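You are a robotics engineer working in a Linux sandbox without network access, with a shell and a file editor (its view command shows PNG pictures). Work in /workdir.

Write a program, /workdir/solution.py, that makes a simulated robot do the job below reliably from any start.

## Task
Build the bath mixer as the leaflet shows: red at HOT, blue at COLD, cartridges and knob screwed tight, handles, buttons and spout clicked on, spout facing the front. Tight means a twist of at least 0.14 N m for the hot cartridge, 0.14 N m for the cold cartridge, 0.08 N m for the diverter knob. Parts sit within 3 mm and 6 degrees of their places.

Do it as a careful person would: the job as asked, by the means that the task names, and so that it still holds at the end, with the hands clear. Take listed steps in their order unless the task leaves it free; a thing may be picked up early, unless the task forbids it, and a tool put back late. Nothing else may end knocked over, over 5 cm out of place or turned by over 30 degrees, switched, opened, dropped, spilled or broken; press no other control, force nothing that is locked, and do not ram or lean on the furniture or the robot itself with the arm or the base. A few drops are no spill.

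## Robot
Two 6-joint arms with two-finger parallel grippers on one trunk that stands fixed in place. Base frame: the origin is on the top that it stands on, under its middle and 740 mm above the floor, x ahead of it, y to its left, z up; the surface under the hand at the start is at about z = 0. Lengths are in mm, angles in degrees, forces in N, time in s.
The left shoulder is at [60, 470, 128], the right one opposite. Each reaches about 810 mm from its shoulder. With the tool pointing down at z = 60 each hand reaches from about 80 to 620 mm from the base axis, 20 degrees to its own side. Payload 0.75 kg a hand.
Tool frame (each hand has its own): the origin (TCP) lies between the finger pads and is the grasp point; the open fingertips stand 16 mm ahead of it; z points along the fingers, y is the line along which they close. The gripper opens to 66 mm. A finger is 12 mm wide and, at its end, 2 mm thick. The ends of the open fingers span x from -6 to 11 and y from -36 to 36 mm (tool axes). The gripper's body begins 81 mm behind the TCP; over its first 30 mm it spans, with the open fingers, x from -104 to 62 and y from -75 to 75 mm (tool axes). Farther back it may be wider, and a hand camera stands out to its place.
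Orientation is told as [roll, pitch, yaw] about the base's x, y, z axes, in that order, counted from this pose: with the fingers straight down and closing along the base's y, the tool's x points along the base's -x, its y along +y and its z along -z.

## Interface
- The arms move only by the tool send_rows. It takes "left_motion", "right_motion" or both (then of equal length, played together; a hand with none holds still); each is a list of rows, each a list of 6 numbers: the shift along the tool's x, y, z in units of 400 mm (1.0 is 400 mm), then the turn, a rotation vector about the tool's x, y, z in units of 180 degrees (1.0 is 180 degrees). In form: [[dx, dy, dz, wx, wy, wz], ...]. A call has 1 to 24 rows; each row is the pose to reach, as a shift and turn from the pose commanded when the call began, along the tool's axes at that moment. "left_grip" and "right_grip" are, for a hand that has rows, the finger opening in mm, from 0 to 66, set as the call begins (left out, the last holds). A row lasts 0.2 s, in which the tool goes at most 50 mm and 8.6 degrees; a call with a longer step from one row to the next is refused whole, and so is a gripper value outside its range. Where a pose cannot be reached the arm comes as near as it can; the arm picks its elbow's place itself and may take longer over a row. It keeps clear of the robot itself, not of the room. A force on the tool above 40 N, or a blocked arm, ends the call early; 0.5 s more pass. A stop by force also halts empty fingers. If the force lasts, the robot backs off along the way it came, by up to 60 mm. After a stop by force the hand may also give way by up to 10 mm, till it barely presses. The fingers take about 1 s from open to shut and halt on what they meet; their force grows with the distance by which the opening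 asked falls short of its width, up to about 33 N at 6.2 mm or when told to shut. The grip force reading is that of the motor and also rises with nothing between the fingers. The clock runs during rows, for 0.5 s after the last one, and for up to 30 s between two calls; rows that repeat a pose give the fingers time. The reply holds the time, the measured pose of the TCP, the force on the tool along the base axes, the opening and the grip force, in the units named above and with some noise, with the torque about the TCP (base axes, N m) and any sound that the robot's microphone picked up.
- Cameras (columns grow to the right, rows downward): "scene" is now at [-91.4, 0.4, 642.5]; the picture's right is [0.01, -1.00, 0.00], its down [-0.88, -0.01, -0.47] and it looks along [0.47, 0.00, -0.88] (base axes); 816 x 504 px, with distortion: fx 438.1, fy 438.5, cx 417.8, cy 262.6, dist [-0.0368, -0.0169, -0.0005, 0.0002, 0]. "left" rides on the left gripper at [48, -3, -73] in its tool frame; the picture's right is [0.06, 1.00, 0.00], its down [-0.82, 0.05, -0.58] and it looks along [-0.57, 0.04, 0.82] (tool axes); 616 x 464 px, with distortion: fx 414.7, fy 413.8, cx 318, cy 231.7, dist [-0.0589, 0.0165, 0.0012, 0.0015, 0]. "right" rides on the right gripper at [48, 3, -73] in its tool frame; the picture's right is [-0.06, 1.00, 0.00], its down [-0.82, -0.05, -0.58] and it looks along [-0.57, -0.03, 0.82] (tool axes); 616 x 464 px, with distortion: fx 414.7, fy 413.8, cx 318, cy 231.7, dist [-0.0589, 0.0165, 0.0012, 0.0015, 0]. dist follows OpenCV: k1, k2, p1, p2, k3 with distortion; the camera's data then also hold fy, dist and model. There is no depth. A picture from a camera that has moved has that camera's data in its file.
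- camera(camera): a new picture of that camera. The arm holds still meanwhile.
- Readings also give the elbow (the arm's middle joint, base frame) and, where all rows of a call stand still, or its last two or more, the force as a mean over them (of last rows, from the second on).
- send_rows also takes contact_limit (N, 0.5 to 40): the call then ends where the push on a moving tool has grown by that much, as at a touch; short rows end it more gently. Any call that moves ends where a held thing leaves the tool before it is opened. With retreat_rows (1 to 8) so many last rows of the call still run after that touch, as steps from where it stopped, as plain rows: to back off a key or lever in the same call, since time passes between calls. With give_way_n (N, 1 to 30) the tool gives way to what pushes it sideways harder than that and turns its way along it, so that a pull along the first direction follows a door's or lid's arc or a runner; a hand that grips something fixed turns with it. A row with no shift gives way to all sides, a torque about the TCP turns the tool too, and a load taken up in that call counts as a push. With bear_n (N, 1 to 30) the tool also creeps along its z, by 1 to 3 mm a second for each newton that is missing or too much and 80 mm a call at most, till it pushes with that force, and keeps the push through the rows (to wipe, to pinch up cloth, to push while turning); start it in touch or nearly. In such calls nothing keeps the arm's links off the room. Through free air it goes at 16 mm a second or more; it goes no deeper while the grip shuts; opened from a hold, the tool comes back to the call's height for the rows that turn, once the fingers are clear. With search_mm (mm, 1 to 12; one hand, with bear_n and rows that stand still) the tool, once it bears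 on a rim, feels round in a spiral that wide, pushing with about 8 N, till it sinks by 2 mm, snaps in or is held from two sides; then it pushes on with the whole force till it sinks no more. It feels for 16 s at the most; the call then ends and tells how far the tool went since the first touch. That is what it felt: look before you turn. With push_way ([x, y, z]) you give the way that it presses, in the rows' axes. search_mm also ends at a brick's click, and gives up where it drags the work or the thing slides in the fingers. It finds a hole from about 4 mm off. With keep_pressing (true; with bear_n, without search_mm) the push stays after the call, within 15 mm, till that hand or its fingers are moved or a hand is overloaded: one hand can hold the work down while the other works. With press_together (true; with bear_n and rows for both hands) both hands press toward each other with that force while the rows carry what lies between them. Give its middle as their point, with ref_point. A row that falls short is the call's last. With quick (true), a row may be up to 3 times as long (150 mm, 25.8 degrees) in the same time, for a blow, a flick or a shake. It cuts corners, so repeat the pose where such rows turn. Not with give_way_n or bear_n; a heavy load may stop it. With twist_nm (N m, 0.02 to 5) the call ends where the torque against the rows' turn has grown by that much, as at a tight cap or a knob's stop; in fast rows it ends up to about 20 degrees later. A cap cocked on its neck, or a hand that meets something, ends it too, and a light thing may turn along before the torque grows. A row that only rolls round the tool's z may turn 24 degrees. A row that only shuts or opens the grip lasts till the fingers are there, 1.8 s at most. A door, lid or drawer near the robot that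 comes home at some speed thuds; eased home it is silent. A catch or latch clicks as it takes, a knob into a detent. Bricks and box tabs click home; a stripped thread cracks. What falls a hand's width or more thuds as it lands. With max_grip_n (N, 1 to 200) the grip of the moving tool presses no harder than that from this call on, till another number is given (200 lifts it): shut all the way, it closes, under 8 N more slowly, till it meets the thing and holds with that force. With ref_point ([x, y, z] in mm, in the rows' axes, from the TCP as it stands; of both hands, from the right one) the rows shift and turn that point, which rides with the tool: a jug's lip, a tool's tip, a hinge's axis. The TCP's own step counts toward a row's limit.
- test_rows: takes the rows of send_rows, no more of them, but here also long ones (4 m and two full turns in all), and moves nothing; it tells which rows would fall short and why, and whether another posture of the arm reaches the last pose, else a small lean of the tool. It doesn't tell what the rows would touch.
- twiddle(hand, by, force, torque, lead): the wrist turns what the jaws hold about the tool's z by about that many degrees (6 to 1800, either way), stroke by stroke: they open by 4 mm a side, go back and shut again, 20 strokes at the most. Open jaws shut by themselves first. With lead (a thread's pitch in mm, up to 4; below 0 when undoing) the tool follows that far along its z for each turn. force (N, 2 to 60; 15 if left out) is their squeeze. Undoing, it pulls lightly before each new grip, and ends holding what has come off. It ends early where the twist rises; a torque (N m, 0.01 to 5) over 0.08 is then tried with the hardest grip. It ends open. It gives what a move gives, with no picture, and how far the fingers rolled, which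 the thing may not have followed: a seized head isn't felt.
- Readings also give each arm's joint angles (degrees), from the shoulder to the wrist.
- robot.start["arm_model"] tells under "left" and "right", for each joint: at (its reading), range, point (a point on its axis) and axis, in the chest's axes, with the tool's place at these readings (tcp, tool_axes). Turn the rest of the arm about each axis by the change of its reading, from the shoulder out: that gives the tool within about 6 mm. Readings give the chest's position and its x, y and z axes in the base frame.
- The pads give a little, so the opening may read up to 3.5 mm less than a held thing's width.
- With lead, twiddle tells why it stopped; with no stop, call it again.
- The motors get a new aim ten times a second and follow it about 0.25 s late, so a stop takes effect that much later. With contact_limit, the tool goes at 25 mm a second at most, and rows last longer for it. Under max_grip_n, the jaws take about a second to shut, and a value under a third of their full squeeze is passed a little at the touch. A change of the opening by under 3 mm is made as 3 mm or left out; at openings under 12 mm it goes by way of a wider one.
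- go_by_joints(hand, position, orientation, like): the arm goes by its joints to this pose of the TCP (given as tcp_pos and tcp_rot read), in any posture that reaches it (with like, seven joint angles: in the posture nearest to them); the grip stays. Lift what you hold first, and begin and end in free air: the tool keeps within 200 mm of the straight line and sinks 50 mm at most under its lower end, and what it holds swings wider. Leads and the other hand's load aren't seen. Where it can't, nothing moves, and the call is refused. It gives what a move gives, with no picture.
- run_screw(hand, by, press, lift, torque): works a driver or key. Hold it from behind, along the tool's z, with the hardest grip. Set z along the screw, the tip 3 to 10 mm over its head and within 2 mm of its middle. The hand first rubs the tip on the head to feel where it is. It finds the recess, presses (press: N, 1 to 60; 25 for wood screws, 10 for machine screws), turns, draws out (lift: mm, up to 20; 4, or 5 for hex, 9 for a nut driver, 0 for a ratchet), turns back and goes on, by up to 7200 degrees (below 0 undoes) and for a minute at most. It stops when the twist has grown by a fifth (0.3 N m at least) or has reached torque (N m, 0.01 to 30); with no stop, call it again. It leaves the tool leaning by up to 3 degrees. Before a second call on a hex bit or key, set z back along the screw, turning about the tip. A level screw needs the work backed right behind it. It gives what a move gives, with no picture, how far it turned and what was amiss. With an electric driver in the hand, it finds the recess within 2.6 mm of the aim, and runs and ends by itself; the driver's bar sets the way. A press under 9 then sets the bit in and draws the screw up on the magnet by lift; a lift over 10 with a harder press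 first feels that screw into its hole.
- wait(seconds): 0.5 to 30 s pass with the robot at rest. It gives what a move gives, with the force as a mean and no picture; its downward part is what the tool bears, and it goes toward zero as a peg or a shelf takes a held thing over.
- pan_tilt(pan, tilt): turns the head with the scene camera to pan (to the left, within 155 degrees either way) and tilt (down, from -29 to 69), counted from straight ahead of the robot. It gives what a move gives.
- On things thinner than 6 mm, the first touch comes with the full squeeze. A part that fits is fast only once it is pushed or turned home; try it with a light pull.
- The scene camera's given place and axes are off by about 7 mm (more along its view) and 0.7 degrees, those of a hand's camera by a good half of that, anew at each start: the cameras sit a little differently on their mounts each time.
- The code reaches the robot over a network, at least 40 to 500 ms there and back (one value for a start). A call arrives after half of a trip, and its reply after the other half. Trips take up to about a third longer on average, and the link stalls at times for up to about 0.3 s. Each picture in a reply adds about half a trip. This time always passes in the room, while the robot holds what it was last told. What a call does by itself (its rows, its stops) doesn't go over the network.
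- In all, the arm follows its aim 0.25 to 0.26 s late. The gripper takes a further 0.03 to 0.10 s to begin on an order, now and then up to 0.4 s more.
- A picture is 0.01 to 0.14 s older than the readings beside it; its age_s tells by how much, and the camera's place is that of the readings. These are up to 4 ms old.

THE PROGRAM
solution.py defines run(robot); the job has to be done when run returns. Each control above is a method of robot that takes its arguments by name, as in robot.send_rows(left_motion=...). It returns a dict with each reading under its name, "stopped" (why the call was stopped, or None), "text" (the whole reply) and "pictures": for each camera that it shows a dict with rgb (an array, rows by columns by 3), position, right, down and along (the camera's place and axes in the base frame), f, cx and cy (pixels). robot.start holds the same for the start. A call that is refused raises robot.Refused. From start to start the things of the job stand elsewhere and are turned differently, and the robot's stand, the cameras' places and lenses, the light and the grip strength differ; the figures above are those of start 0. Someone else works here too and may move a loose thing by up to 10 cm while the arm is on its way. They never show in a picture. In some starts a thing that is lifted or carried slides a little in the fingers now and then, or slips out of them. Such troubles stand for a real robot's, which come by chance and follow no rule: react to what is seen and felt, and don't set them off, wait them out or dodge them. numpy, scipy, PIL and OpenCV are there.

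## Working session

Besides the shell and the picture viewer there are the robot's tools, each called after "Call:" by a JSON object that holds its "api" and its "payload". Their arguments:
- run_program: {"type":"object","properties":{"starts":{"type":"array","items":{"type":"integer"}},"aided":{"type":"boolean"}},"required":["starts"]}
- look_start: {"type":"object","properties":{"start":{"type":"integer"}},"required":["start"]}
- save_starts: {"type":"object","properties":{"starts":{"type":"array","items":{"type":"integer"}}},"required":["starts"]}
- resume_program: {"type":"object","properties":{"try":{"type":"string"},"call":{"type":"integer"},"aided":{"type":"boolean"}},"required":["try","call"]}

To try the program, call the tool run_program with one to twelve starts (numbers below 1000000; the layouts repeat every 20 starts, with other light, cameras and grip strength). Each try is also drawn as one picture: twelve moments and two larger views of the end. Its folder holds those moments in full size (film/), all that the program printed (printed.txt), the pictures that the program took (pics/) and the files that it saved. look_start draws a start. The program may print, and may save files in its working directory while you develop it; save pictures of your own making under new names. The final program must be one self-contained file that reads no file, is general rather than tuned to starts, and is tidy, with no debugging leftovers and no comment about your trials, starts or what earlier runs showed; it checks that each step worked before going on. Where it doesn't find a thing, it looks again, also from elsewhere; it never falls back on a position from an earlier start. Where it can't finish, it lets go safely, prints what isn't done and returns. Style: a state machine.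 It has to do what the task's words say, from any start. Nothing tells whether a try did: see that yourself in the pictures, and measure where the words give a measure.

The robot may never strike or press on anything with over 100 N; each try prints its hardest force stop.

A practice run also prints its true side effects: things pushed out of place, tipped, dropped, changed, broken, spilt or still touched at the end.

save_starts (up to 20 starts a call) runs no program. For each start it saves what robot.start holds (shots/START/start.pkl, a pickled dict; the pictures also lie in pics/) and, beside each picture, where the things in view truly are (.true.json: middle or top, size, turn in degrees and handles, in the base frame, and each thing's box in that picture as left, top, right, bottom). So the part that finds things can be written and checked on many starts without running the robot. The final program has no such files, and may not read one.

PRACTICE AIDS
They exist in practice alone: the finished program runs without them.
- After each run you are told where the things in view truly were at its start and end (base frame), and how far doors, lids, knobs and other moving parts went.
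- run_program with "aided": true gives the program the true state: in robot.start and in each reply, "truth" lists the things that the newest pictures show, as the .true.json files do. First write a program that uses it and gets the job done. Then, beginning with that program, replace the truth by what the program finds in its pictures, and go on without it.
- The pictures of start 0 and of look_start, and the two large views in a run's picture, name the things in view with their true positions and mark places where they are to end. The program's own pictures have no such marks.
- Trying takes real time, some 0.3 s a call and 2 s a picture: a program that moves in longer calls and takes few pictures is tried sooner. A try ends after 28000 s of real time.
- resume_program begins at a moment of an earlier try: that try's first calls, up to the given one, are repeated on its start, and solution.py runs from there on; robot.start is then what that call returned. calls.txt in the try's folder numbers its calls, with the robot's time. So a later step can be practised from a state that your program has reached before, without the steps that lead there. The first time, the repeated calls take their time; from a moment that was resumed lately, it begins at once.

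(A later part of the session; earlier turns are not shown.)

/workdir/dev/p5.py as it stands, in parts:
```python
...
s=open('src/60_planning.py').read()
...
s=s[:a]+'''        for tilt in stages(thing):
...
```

View /workdir/runs/066_start363/film.png

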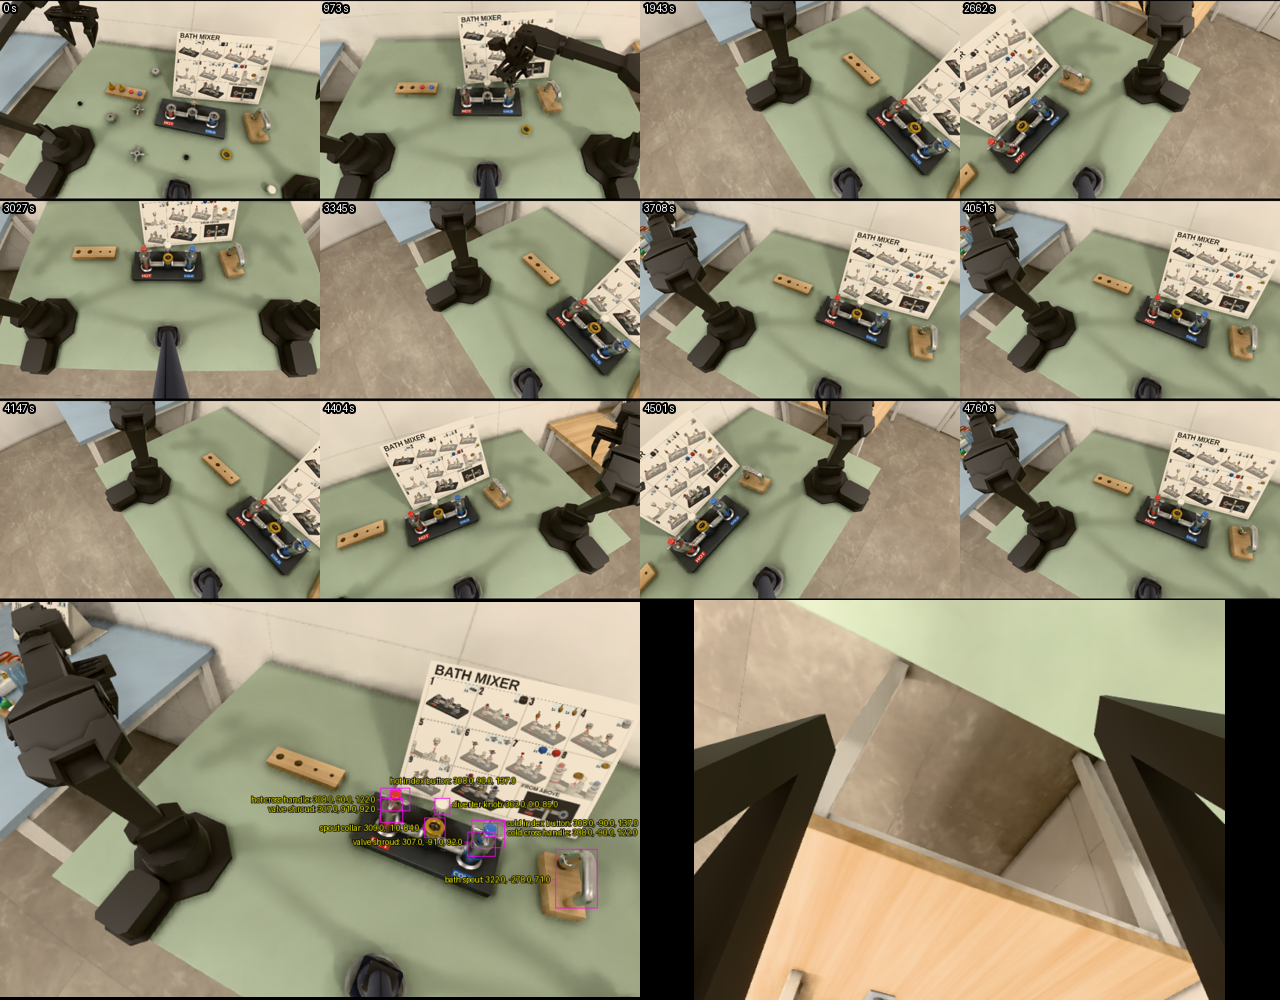

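View /workdir/pics/ends_065.png

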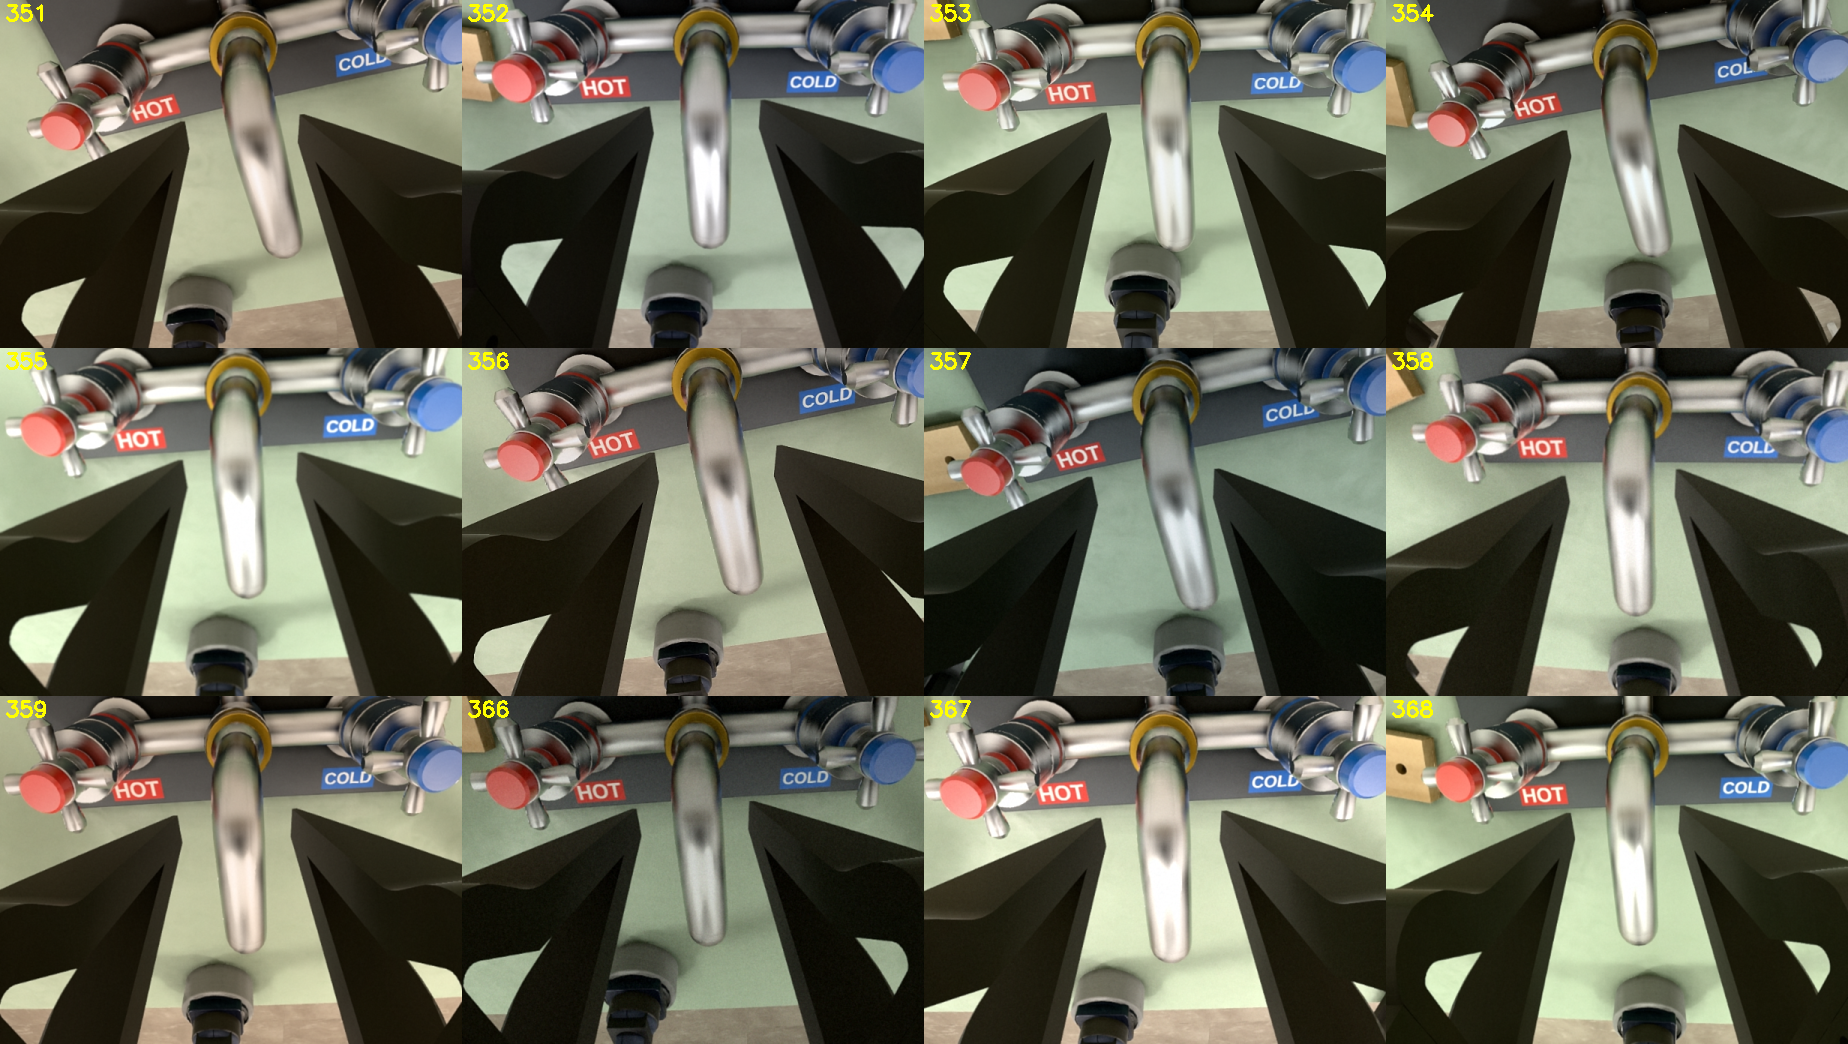

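```bash
cd /workdir; cat > dev/t98.py <<'E'
"""montage of saved pictures: run first last [cols] [scale]"""
import sys,glob,numpy as np,cv2
d=glob.glob('/workdir/runs/%s*'%sys.argv[1])[0]; a,b=int(sys.argv[2]),int(sys.argv[3]); cols=int(sys.argv[4]); s=float(sys.argv[5])
num=lambda f:int(f.split('/')[-1].split('_')[0])
fs=sorted([f for f in glob.glob(d+'/pics/*.png') if 'scene' not in f and a<=num(f)<=b],key=num)
tiles=[]
for f in fs:
    im=cv2.resize(cv2.imread(f),None,fx=s,fy=s,interpolation=cv2.INTER_AREA)
    cv2.putText(im,str(num(f)),(5,20),0,0.7,(0,255,255),2); tiles.append(im)
while len(tiles)%cols: tiles.append(0*tiles[0])
cv2.imwrite('/workdir/pics/%s.png'%(sys.argv[6] if len(sys.argv)>6 else 'a'),np.vstack([np.hstack(tiles[i:i+cols]) for i in range(0,len(tiles),cols)]))
E
python3 dev/t98.py 066_start363 733 841 5 0.6 m1;  python3 dev/t98.py 066_start363 842 952 5 0.6 m2
```

```text
(no output)
```

View /workdir/pics/m1.png

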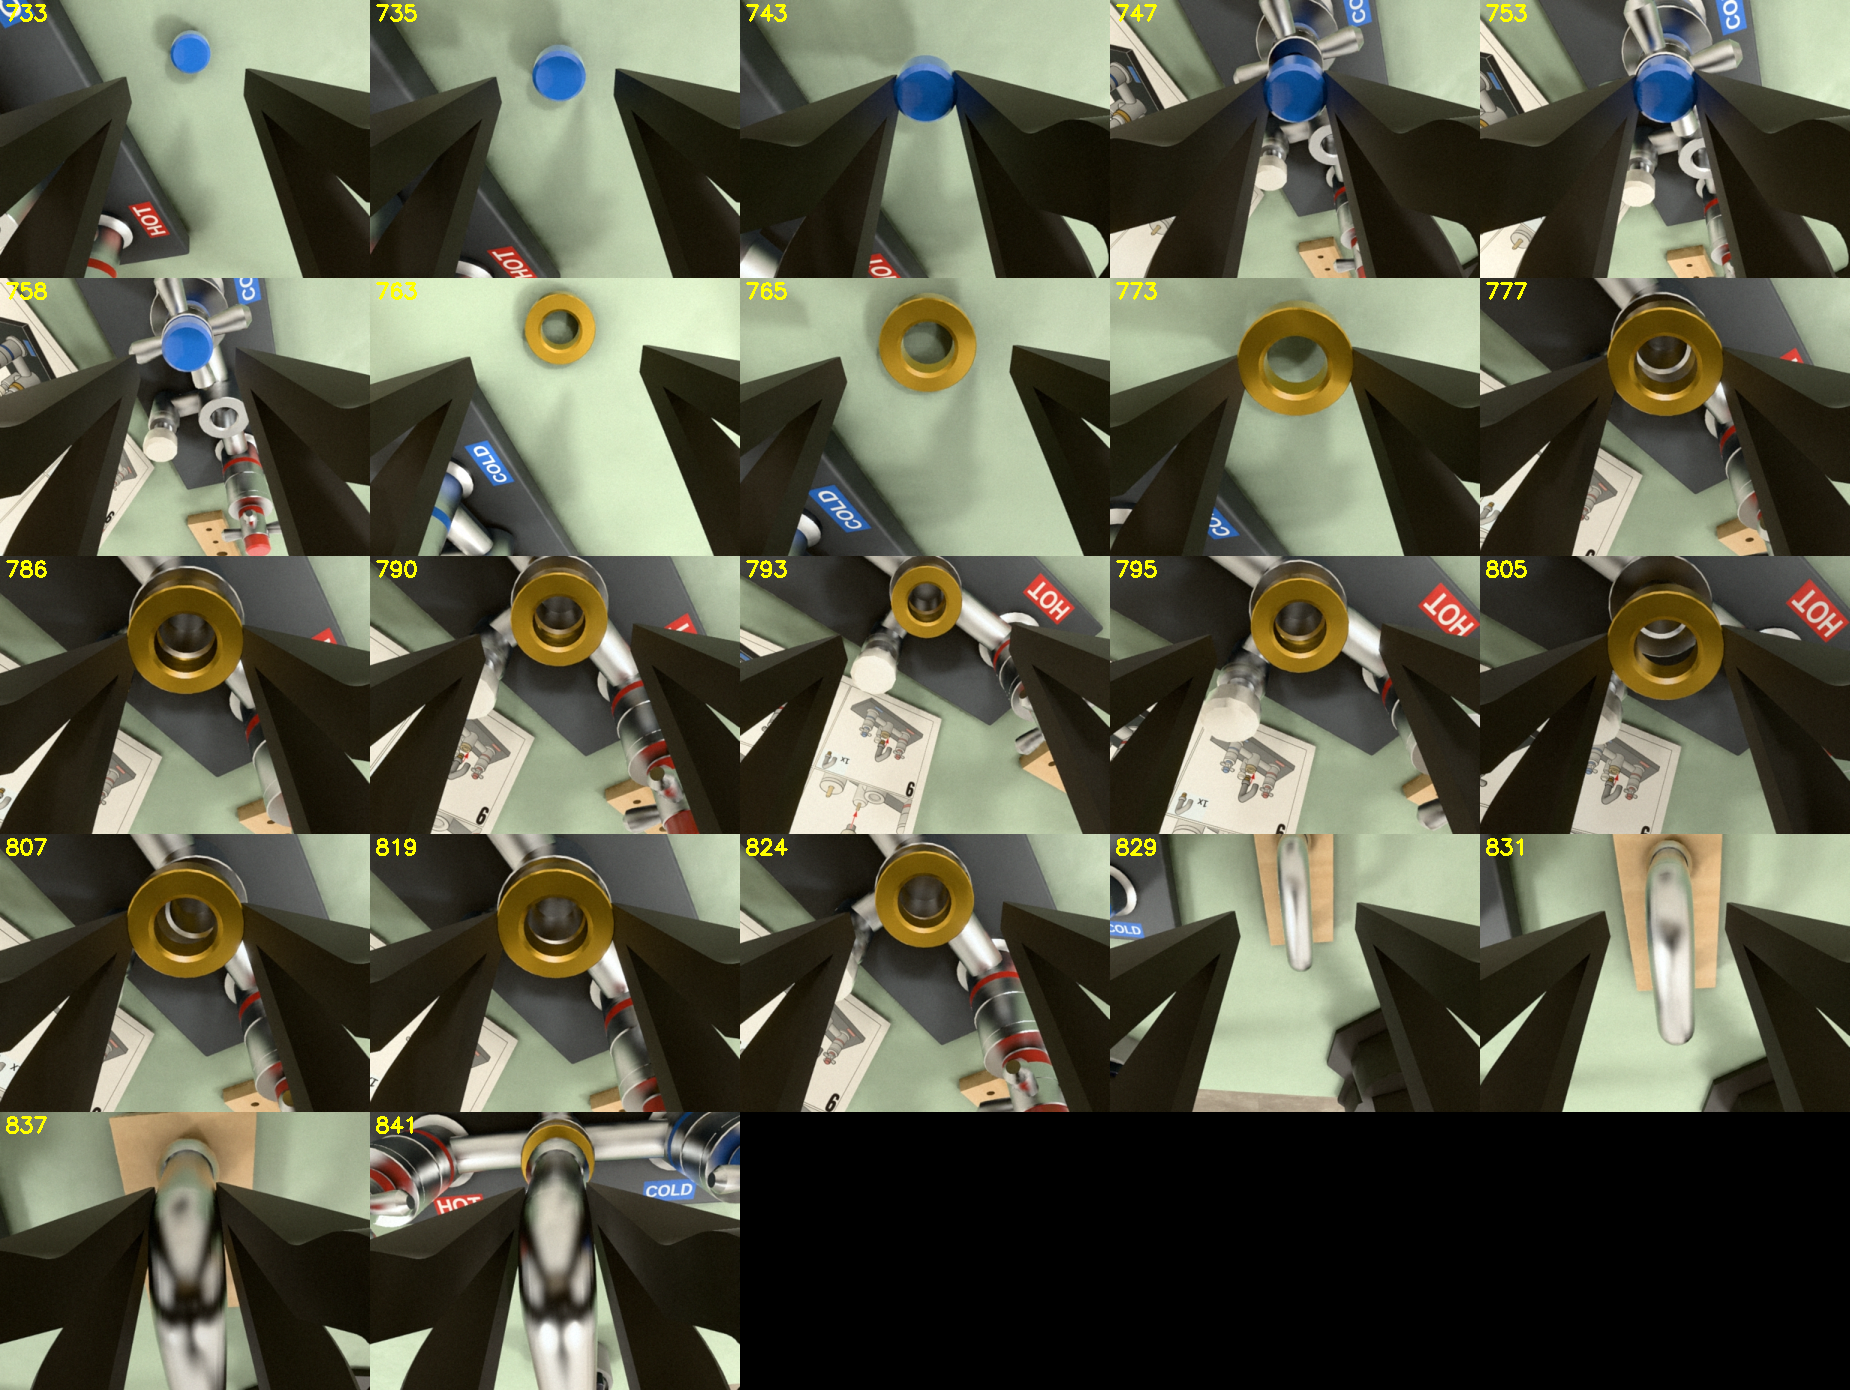

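View /workdir/pics/m2.png

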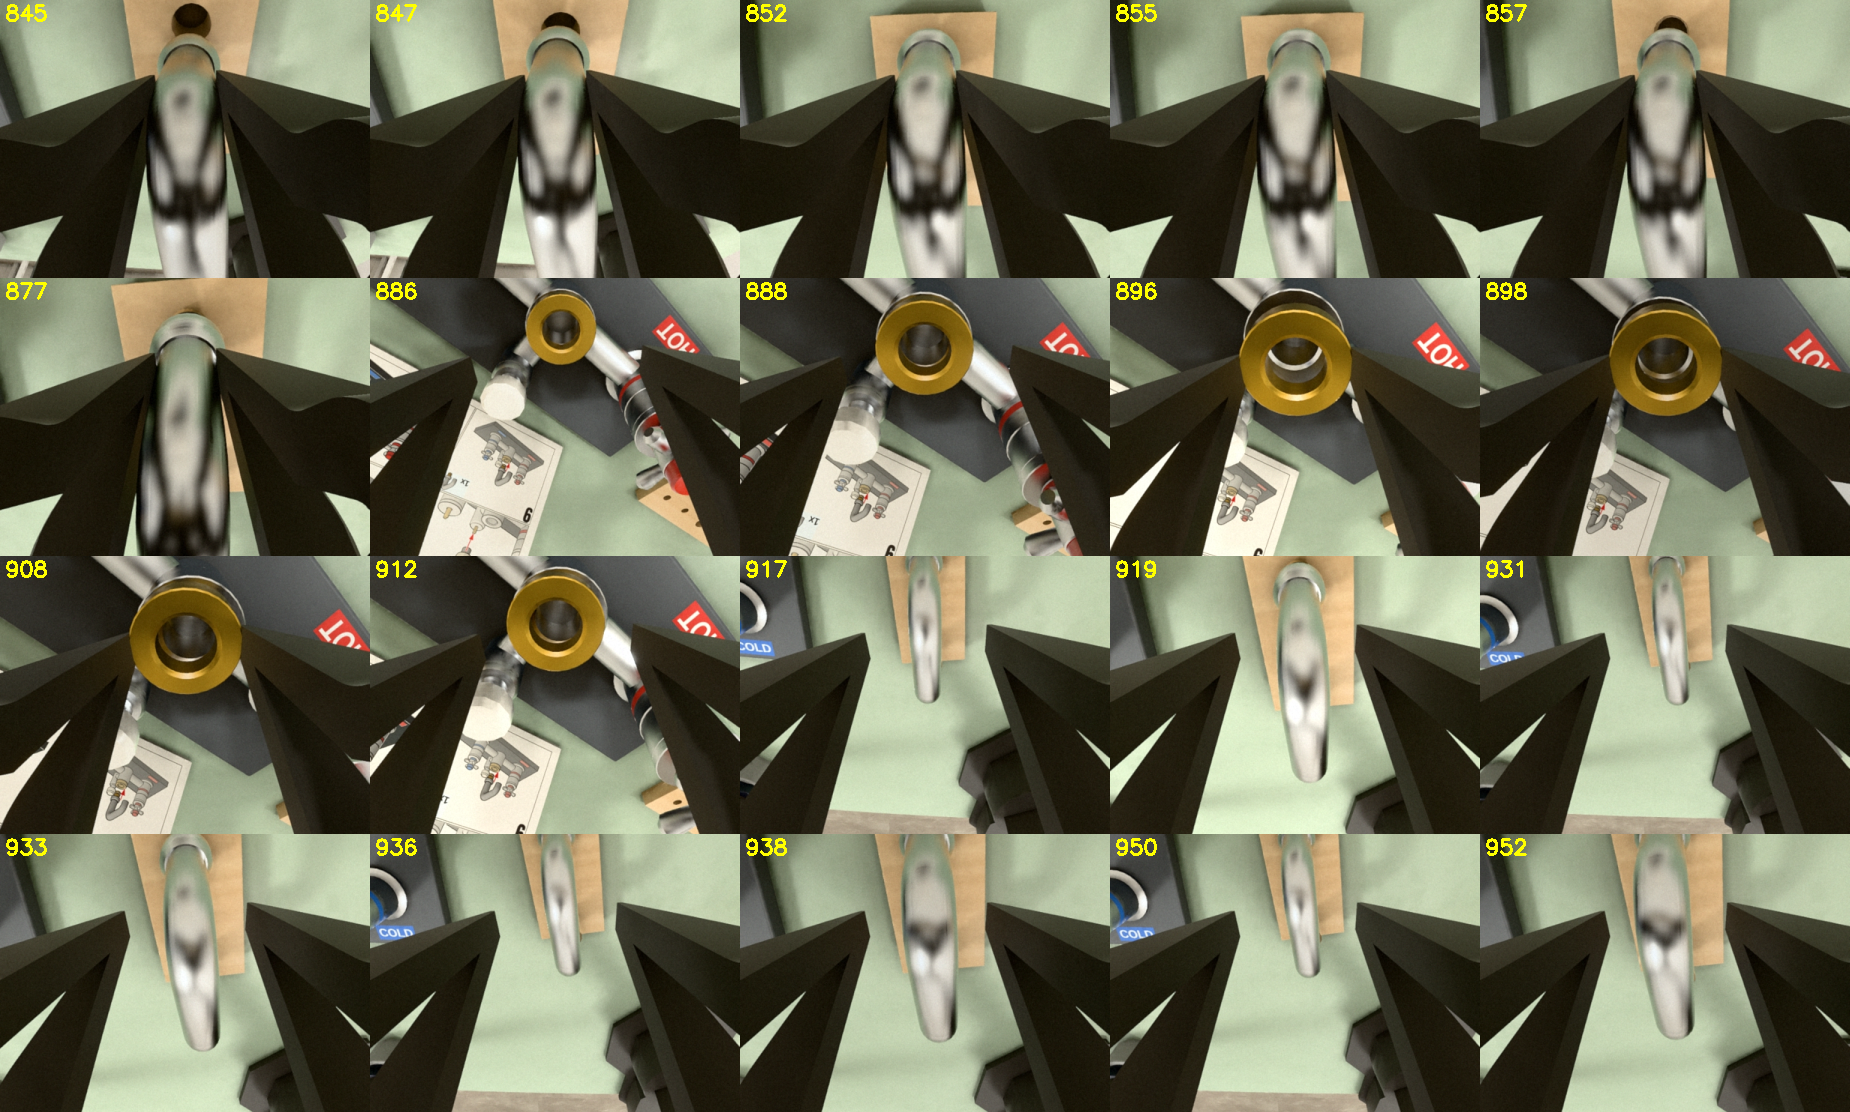

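```bash
cd /workdir/dev; cat src/35_parts.py src/36_finding.py src/55_steps.py
```

```text
# ---------------------------------------------------------------- the loose things
# A thing's frame lies at the foot of its axis, with z up as it is mounted.

RED, BLUE = 1, -1


@dataclass(eq=False)
class Shape:
    """What a thing looks like and how it is held."""
    name: str
    height: float
    solids: list
    edges: list                 # curves that are fixed on it
    rounds: list                # rods, with their end radius, whose flanks show
    paints: dict                # for each of its paints, points that have it
    marked: np.ndarray = None   # points that are red or blue
    period: float = 0.0         # turned by this angle it looks the same; 0 if it is round
    width: float = 0.0          # between the jaws
    tips: float = 0.0           # how high on it the fingertips are
    seat: float = 3.4           # where along the tool's x its axis lies
    jaws: float = 0.0           # the tool's yaw on it, give or take the period
    crown: tuple = ()           # the opening and the height at which fingertips can push it down
    fallen: tuple = ()          # rotation vectors that tip it into the other ways in which it can lie

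    def outline(self, eye):
        edges = np.vstack(self.edges)
        curves = [flanks(rod, eye, flank_points(rod, eye), end_r) for rod, end_r in self.rounds]
        across = np.abs(edges[:, 3:] @ unit(eye - self.middle)) < 0.92
        return seen_past(np.vstack([edges[across], *curves]), self.solids, eye)

    def at(self, pose):
        return [solid.at(pose) for solid in self.solids]

    @cached_property
    def hull(self):
        return np.vstack([solid.skin() for solid in self.solids])

    @cached_property
    def span(self):
        return float(np.ptp(self.hull, axis=0).max())

    @cached_property
    def middle(self):
        return (self.hull.min(0) + self.hull.max(0)) / 2

    def resting(self, R, level=0.0):
        """Its pose, with its middle over the origin, when it lies on that level with these axes."""
        return Pose(Z * (level - (self.hull @ R.T)[:, 2].min()) - R @ self.middle * [1, 1, 0], R)


def flank_points(rod, eye):
    """How many points to set on a flank; close to the eye, they go by the angle that it fills."""
    sight = eye - rod.middle
    angle = norm(np.cross(rod.b - rod.a, sight)) / (sight @ sight)
    return max(2, int(40 * angle if norm(sight) < 100 else rod.length / 4))


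def spokes(points):
    return [(Rod(a * [0.42, 0.42, 1], a, 3.6), 5.25) for a in points]


def bend(x, z, r, start):
    a = np.radians(start + np.linspace(0, 90, 5))
    return np.c_[x + r * np.cos(a), 0 * a, z + r * np.sin(a)]


def slab(name, length, width, height, posts=(), holes=()):
    """A wooden block."""
    top = np.array([[1, 1, 0], [-1, 1, 0], [-1, -1, 0], [1, -1, 0]]) * [length / 2, width / 2, 0] + height * Z
    solid = Box(Pose(height / 2 * Z), (length / 2 - 0.8, width / 2 - 0.8, height / 2 - 0.8))
    margins = [[x, y, height] for x in np.linspace(-0.42, 0.42, 7) * length for y in (-0.36 * width, 0.36 * width)]
    edges = [polygon(top, 14), polygon(top * [1, 1, 0], 10)] + list(holes)
    edges += [circle(post.r, post.b[2], 12, *post.b[:2]) for post in posts]
    return Shape(name, height, [solid, *posts], edges, [(post, None) for post in posts],
                 {"wood": np.array(margins)}, period=360 if posts else 180)


SEAT = Shape("valve seat", 12, [Rod.post(9.65, 0, 12)],
             [circle(9.75, 12, 32), circle(9.75, 0.4, 32), circle(4.9, 12, 16), circle(4.9, 0, 16)],
             [(Rod.post(9.75, 0, 12), None)],
             {"black": corners(8, 6, 8)}, width=19.5, tips=6, crown=(11, 12), fallen=(90 * Y,))
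SHROUD = Shape("shroud", 28, [Rod.post(20.4, 0, 28)],
               [circle(20.7, 28, 48), circle(5.1, 28, 20), circle(21, 0.5, 24), circle(21, 22.1, 24),
                circle(15, 0, 32)], [(Rod.post(21, 0, 28), None)],
               {"chrome": np.vstack([corners(8, 11, 28), corners(12, 17, 28), corners(4, 4, 14), corners(4, 4, 21)])},
               width=42, tips=12, crown=(22, 28), fallen=(90 * Y, 180 * Y))
COLLAR = Shape("collar", 11, [Rod(a, a + 11 * Z, 4.2) for a in corners(20, 15, 0)],
               [circle(19.3, 10.5, 48), circle(19.5, 0.3, 32), circle(12.1, 11, 24), circle(10.6, 9.5, 24),
                circle(10.5, 0, 24)], [],
               {"brass": corners(12, 15.5, 9)}, width=39, tips=4, fallen=(90 * Y, 180 * Y))
KNOB = Shape("diverter knob", 29, [Rod.post(13.2, 14.5, 26.5), Rod.post(10.9, 26.5, 29), Rod.post(7.6, 0, 14.5)],
             [polygon(corners(12, 14, 26.5), 3, 0.2), polygon(corners(12, 14, 14.5), 3, 0.2),
              polygon(corners(12, 11.5, 29), 2, 0.3), circle(7.8, 0, 24), circle(3.5, 0, 12)],
             [(Rod.post(7.8, 0, 14.5), None), (Rod.post(13.8, 14.5, 26.5), None)],
             {"white": np.vstack([corners(4, 3, 26), corners(8, 9, 26)]), "chrome": corners(8, 7, 20)},
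             period=30, width=27, tips=17, seat=0, jaws=15, fallen=(66 * Y, 90 * rotation(15 * Z) @ Y, 180 * Y))
CARTRIDGE = Shape("cartridge", 58,
                  [Rod.post(11.9, 17, 31), Rod.post(3.9, 31, 57), Rod.post(13.1, 12, 17), Rod.post(9.7, 0, 12)],
                  [polygon(corners(6, 13.85, 31, 30), 7), polygon(corners(6, 13.85, 17.1, 30), 4),
                   circle(13.25, 12, 32), circle(2.8, 58, 8), circle(9.8, 0.5, 16)]
                  + [line(a, a + 14 * Z, 2, 0.3) for a in corners(6, 13.85, 17, 30)],
                  [(Rod.post(4, 31, 56), None), (Rod.post(9.8, 0, 12), None)],
                  {"brass": np.vstack([corners(8, 8, 27), [[0, 0, 38], [0, 0, 48]]])}, corners(24, 13.3, 14),
                  period=60, width=24, tips=21, seat=0, jaws=30, fallen=(95 * X, 95 * Y))
HANDLE = Shape("handle", 27,
               [Rod.post(10.8, 0, 27)] + [Rod(s.a, s.b * [1.1, 1.1, 1], 3.6) for s, _ in spokes(corners(4, 26, 19.6))],
               [circle(10.9, 27, 40), circle(5.5, 27, 20), circle(11.5, 1.3, 24), circle(11.5, 8, 24),
                circle(4.6, 0, 20)]
               + [line(a - b, a + b, 3, 0) for a, b in zip(corners(4, 28.6, 20.5), corners(4, 1.3, 0, 90))],
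               spokes(corners(4, 26, 19.6)),
               {"chrome": np.vstack([corners(4, r, 22) for r in (15, 19, 23)] + [corners(4, 8.3, 27, 45)])},
               corners(24, 11.5, 4.5), period=90, width=22, tips=12, seat=3.9, jaws=45, crown=(13, 27),
               fallen=(44 * Y, 58 * unit(X + Y), 180 * Y))
BUTTON = Shape("button", 17, [Rod.post(10, 7, 16), Rod.post(3.9, 0, 7)],
               [circle(10.5, 15.5, 32), circle(9, 17, 16), circle(10.5, 7, 32), circle(4, 0, 20)],
               [(Rod.post(10.5, 7, 15.5), None), (Rod.post(4, 0, 7), None)],
               {"coloured": np.vstack([corners(3, 2, 14), corners(6, 6, 14)])}, corners(6, 5, 14),
               width=21, tips=9, crown=(6, 17), fallen=(47 * Y, 90 * Y, 180 * Y))

PIPE = np.vstack([[0, 0, 34.5], bend(-26.3, 70.7, 26.6, 0), bend(-70.8, 82.8, 14.4, 90), [-85, 0, 67]])
SPOUT = Shape("spout", 108,
              [Rod(a, b, 10.3) for a, b in zip(PIPE, PIPE[1:])] + [Rod.post(14.5, 22, 30.5), Rod.post(9.4, 0, 35)],
              [circle(14.8, 22, 40), circle(12, 34.6, 32), circle(11, 34.6, 32), circle(11, 67, 24, -85),
               circle(10.1, 6.2, 24), circle(10.1, 8.8, 24)],
              [(Rod(a, b, 11), None) for a, b in zip(PIPE, PIPE[1:])]
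              + [(Rod.post(9.8, 2, 22), None), (Rod.post(15, 22, 30), None)],
              {"chrome": np.vstack([PIPE[1:9], line(*PIPE[0:2], 4)[:, :3], line(*PIPE[5:7], 4)[:, :3]]),
               "brass": np.vstack([corners(3, 3, z) for z in (2, 12, 16)])},
              period=360, width=22, tips=40, jaws=180, crown=(24, 33), fallen=(92 * X, -92 * X))

CARTRIDGE_BLOCK = slab("cartridge block", 200, 60, 18)
SPOUT_BLOCK = slab("spout block", 130, 70, 27, [Rod.post(9, 27, 72, -46)], [circle(10.6, 27, 32, 40)])
NESTS = {CARTRIDGE_BLOCK: {CARTRIDGE: 6, BUTTON: 11}, SPOUT_BLOCK: {SPOUT: 5}}     # how high parts stand in them
SPOUT_NEST = Pose([40, 0, 5])
STOCK = {CARTRIDGE_BLOCK: 1, SPOUT_BLOCK: 1, SPOUT: 1, CARTRIDGE: 2, BUTTON: 2, COLLAR: 1, KNOB: 1,
         SEAT: 2, SHROUD: 2, HANDLE: 2}


@dataclass(eq=False)
class Thing:
    shape: Shape
    pose: Pose
    score: float = 0.0          # how well it matched the picture, from 0 to 1
    support: float = 0.0        # the share of its outline that lay on edges
    fit: Fit = None
    redness: float = 0.0        # above 0 if it looks marked red, below if blue
    colour: int = 0             # RED or BLUE once a hand camera has seen the mark
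    moves: int = 0              # how often it has been set down on the way
    doubts: int = 0             # how often the last look before the grip has not shown it

    def note_colour(self, redness):
        self.redness = redness
        if abs(redness) > 0.1:
            self.colour = RED if redness > 0 else BLUE

    @property
    def fallen(self):
        return self.pose.tilt > 20

    @property
    def evidence(self):
        return self.support + min(abs(self.redness), 0.3) / 2

    @property
    def merit(self):
        return self.score + self.evidence

    @property
    def solids(self):
        return self.shape.at(self.pose)

    @property
    def middle(self):
        return self.pose(self.shape.middle)
# ---------------------------------------------------------------- finding things in a picture

def judged(view, shape, fit, screens=()):
    """The thing that a fit stands for, scored by its edges and by those paints that can be seen."""
    matches = [view.match(paint, seen_past(fit.pose(points), screens, view.eye))
               for paint, points in shape.paints.items()]
    shares = [match.mean() for match in matches if len(match) > 2]
    shown = min(1.0, fit.count / len(outline_at(view, shape.outline, fit.pose)) / 0.55)
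    thing = Thing(shape, fit.pose, shown * fit.support * float(np.mean(shares or [0])), shown * fit.support, fit)
    if shape.marked is not None:
        marks = fit.pose(shape.marked)
        thing.redness = float(np.sum(view.match("red", marks) - view.match("blue", marks))) / len(marks)
    return thing


def fit_thing(view, shape, guesses, reach, screens=(), shift=(6, 6, 2), turn=(0.7, 0.7, 8), level=True, keep=3):
    """The best fit of a thing within reach, in mm, of the guessed poses."""
    pixels = max(reach * view.scale(guesses[0].p), 3)
    level = level and unit(view.eye - guesses[0].p)[2] > 0.45
    fits = [refine(view, shape.outline, guess, shift, turn, screens, (4, 3, 2))
            for guess in search(view, shape.outline, guesses, pixels, screens, keep=keep, level=level)]
    return max((judged(view, shape, fit, screens) for fit in fits), key=lambda thing: thing.merit,
               default=Thing(shape, guesses[0], fit=Fit(guesses[0])))


def guesses_at(view, shape, lie, level, point, pixel):
    """The poses at every yaw in which a shape rests on a level in that lie, with a point of it at a pixel."""
    scale = view.scale(view.on_level(pixel, level)[0])
    step = min(15, 350 / np.linalg.norm(shape.hull - point, axis=1).max() / max(1, 0.6 * scale))
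    poses = [shape.resting(rotation(yaw * Z) @ lie, level)
             for yaw in np.arange(0, (shape.period if abs(lie[2, 2]) > 0.99 else 360) or 1, step)]
    return [pose.shifted(view.on_level(pixel, pose(point)[2])[0] - pose(point)) for pose in poses]


def spot(view, shape, paint, lies, levels, screens, most=10):
    """Fits of a shape wherever one of its paints shows.

    lies are the axes that it may have, apart from its yaw. levels gives, for points, the level
    that it would rest on there, or nan where it cannot be.
    """
    core, size = shape.paints[paint].mean(0), np.ptp(shape.paints[paint], axis=0).max() / 2
    pixels = view.peaks(paint, 0.55 * min(size, 25) * view.scale(view.on_level(view.centre, 0)[0]))
    points = view.on_level(pixels, shape.resting(lies[0])(core)[2])
    seeds = np.c_[points + levels(points)[:, None] * Z, pixels, levels(points)]
    steep = np.linalg.norm(points - view.eye, axis=1) < 1.8 * view.eye[2]
    seeds = seen_past(seeds[steep & np.isfinite(seeds[:, 5])], screens, view.eye)
    found = []
    while len(seeds) and len(found) < most:
        guesses = [guess for lie in lies for guess in guesses_at(view, shape, lie, seeds[0, 5], core, seeds[0, 3:5])]
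        found.append(fit_thing(view, shape, guesses, 5 + 0.6 * size, screens))
        if view.extent(paint, seeds[0, 3:5]) > 2.5 * shape.span * view.scale(seeds[0, :3]):
            found[-1].score /= 2        # likely the corner of something large of the same paint
        seeds = seeds[np.linalg.norm(seeds[:, :3] - seeds[0, :3], axis=1) > 6 + size / 2]
    return found


# The leaflet's frame lies at the middle of its lower edge; it leans back on a stand.
BOARD = Box(Pose(R=rotation(30 * Y)) @ Pose([2, 0, 151.5]), (2, 213, 151.5))
STAND = Box(Pose([146, 0, 80]), (53, 210, 80))


def find_leaflet(view):
    """Finds the leaflet by its lower edge: white above it, the table in front and beside it."""
    board = np.array([[0.5 * z, y, z] for z in (5, 14) for y in np.linspace(-200, 200, 9)]
                     + [[0.5 * z, y, z] for z in (30, 50) for y in (-200, 200)])
    around = np.array([[x, y, 0] for x in (-8, -20) for y in np.linspace(-200, 200, 9)]
                      + [[x, y, 0] for x in (0, -10) for y in (-225, 225)])
    places = np.mgrid[300:800:6, -500:500:8, 0:1].reshape(3, -1).T
    best = 0.6, None
    for yaw in range(-30, 31, 3):
        score = sum(view.sample(paint, places[:, None] + Pose.upright([0, 0, 0], yaw)(points)).mean(1)
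                    for paint, points in (("white", board), ("table", around))) / 2
        if score.max() > best[0]:
            best = score.max(), Pose.upright(places[score.argmax()], yaw)
    if best[1] is None:
        return None
    rim = polygon(BOARD.pose(np.array([[-1, 1, -1], [-1, -1, -1], [-1, -1, 1], [-1, 1, 1]]) * BOARD.half), 20, 0.03)
    return refine(view, lambda eye: rim, best[1], (15, 15, 2), (0.3, 0.3, 4), view.screens, (12, 8, 5, 3, 2)).pose
# ---------------------------------------------------------------- the steps of the leaflet

@dataclass(eq=False)
class Step:
    """One part to mount. The heights are those of the part's foot."""
    name: str
    shape: Shape
    at: tuple               # its axis in the body's frame
    over: float             # the highest thing that it has to pass over
    entry: float            # here it meets its hole or its stem
    rest: float             # this far the hand lowers it without force
    home: float             # here it ends
    colour: int = 0
    twist: float = 0.0      # screwed this tight, in N m; well over what is asked, as the reading is rough
    pitch: float = 0.0      # of its thread
    clicks: bool = False

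    def takes(self, thing):
        return thing.shape is self.shape and thing.colour * self.colour >= 0


def pair(shape, *heights, marked=False, **fastening):
    return [Step(f"{port} {shape.name}", shape, PORTS[port], *heights, colour * marked, **fastening)
            for port, colour in (("hot", RED), ("cold", BLUE))]


LEAFLET = (pair(SEAT, 78, 78, 72.5, 53)
           + pair(CARTRIDGE, 78, 78, 72, 66, marked=True, twist=0.25, pitch=2)
           + pair(SHROUD, 124, 99, 79, 78)
           + [Step("diverter knob", KNOB, DIVERTER, 83, 83, 75.5, 69.5, twist=0.13, pitch=1)]
           + pair(HANDLE, 124, 124, 110, 108.3, marked=True, clicks=True)
           + pair(BUTTON, 135.5, 135.5, 130, 128.5, marked=True, clicks=True)
           + [Step("collar", COLLAR, PORTS["hub"], 78, 78, 78, 78),
              Step("spout", SPOUT, PORTS["hub"], 89, 89, 68.5, 66, clicks=True)])

# A spout that lies on its side is first stood up in its block; this step is in the block's frame.
NESTING = Step("spout into its block", SPOUT, tuple(SPOUT_NEST.p[:2]), 27, 27, 6, 5)
```

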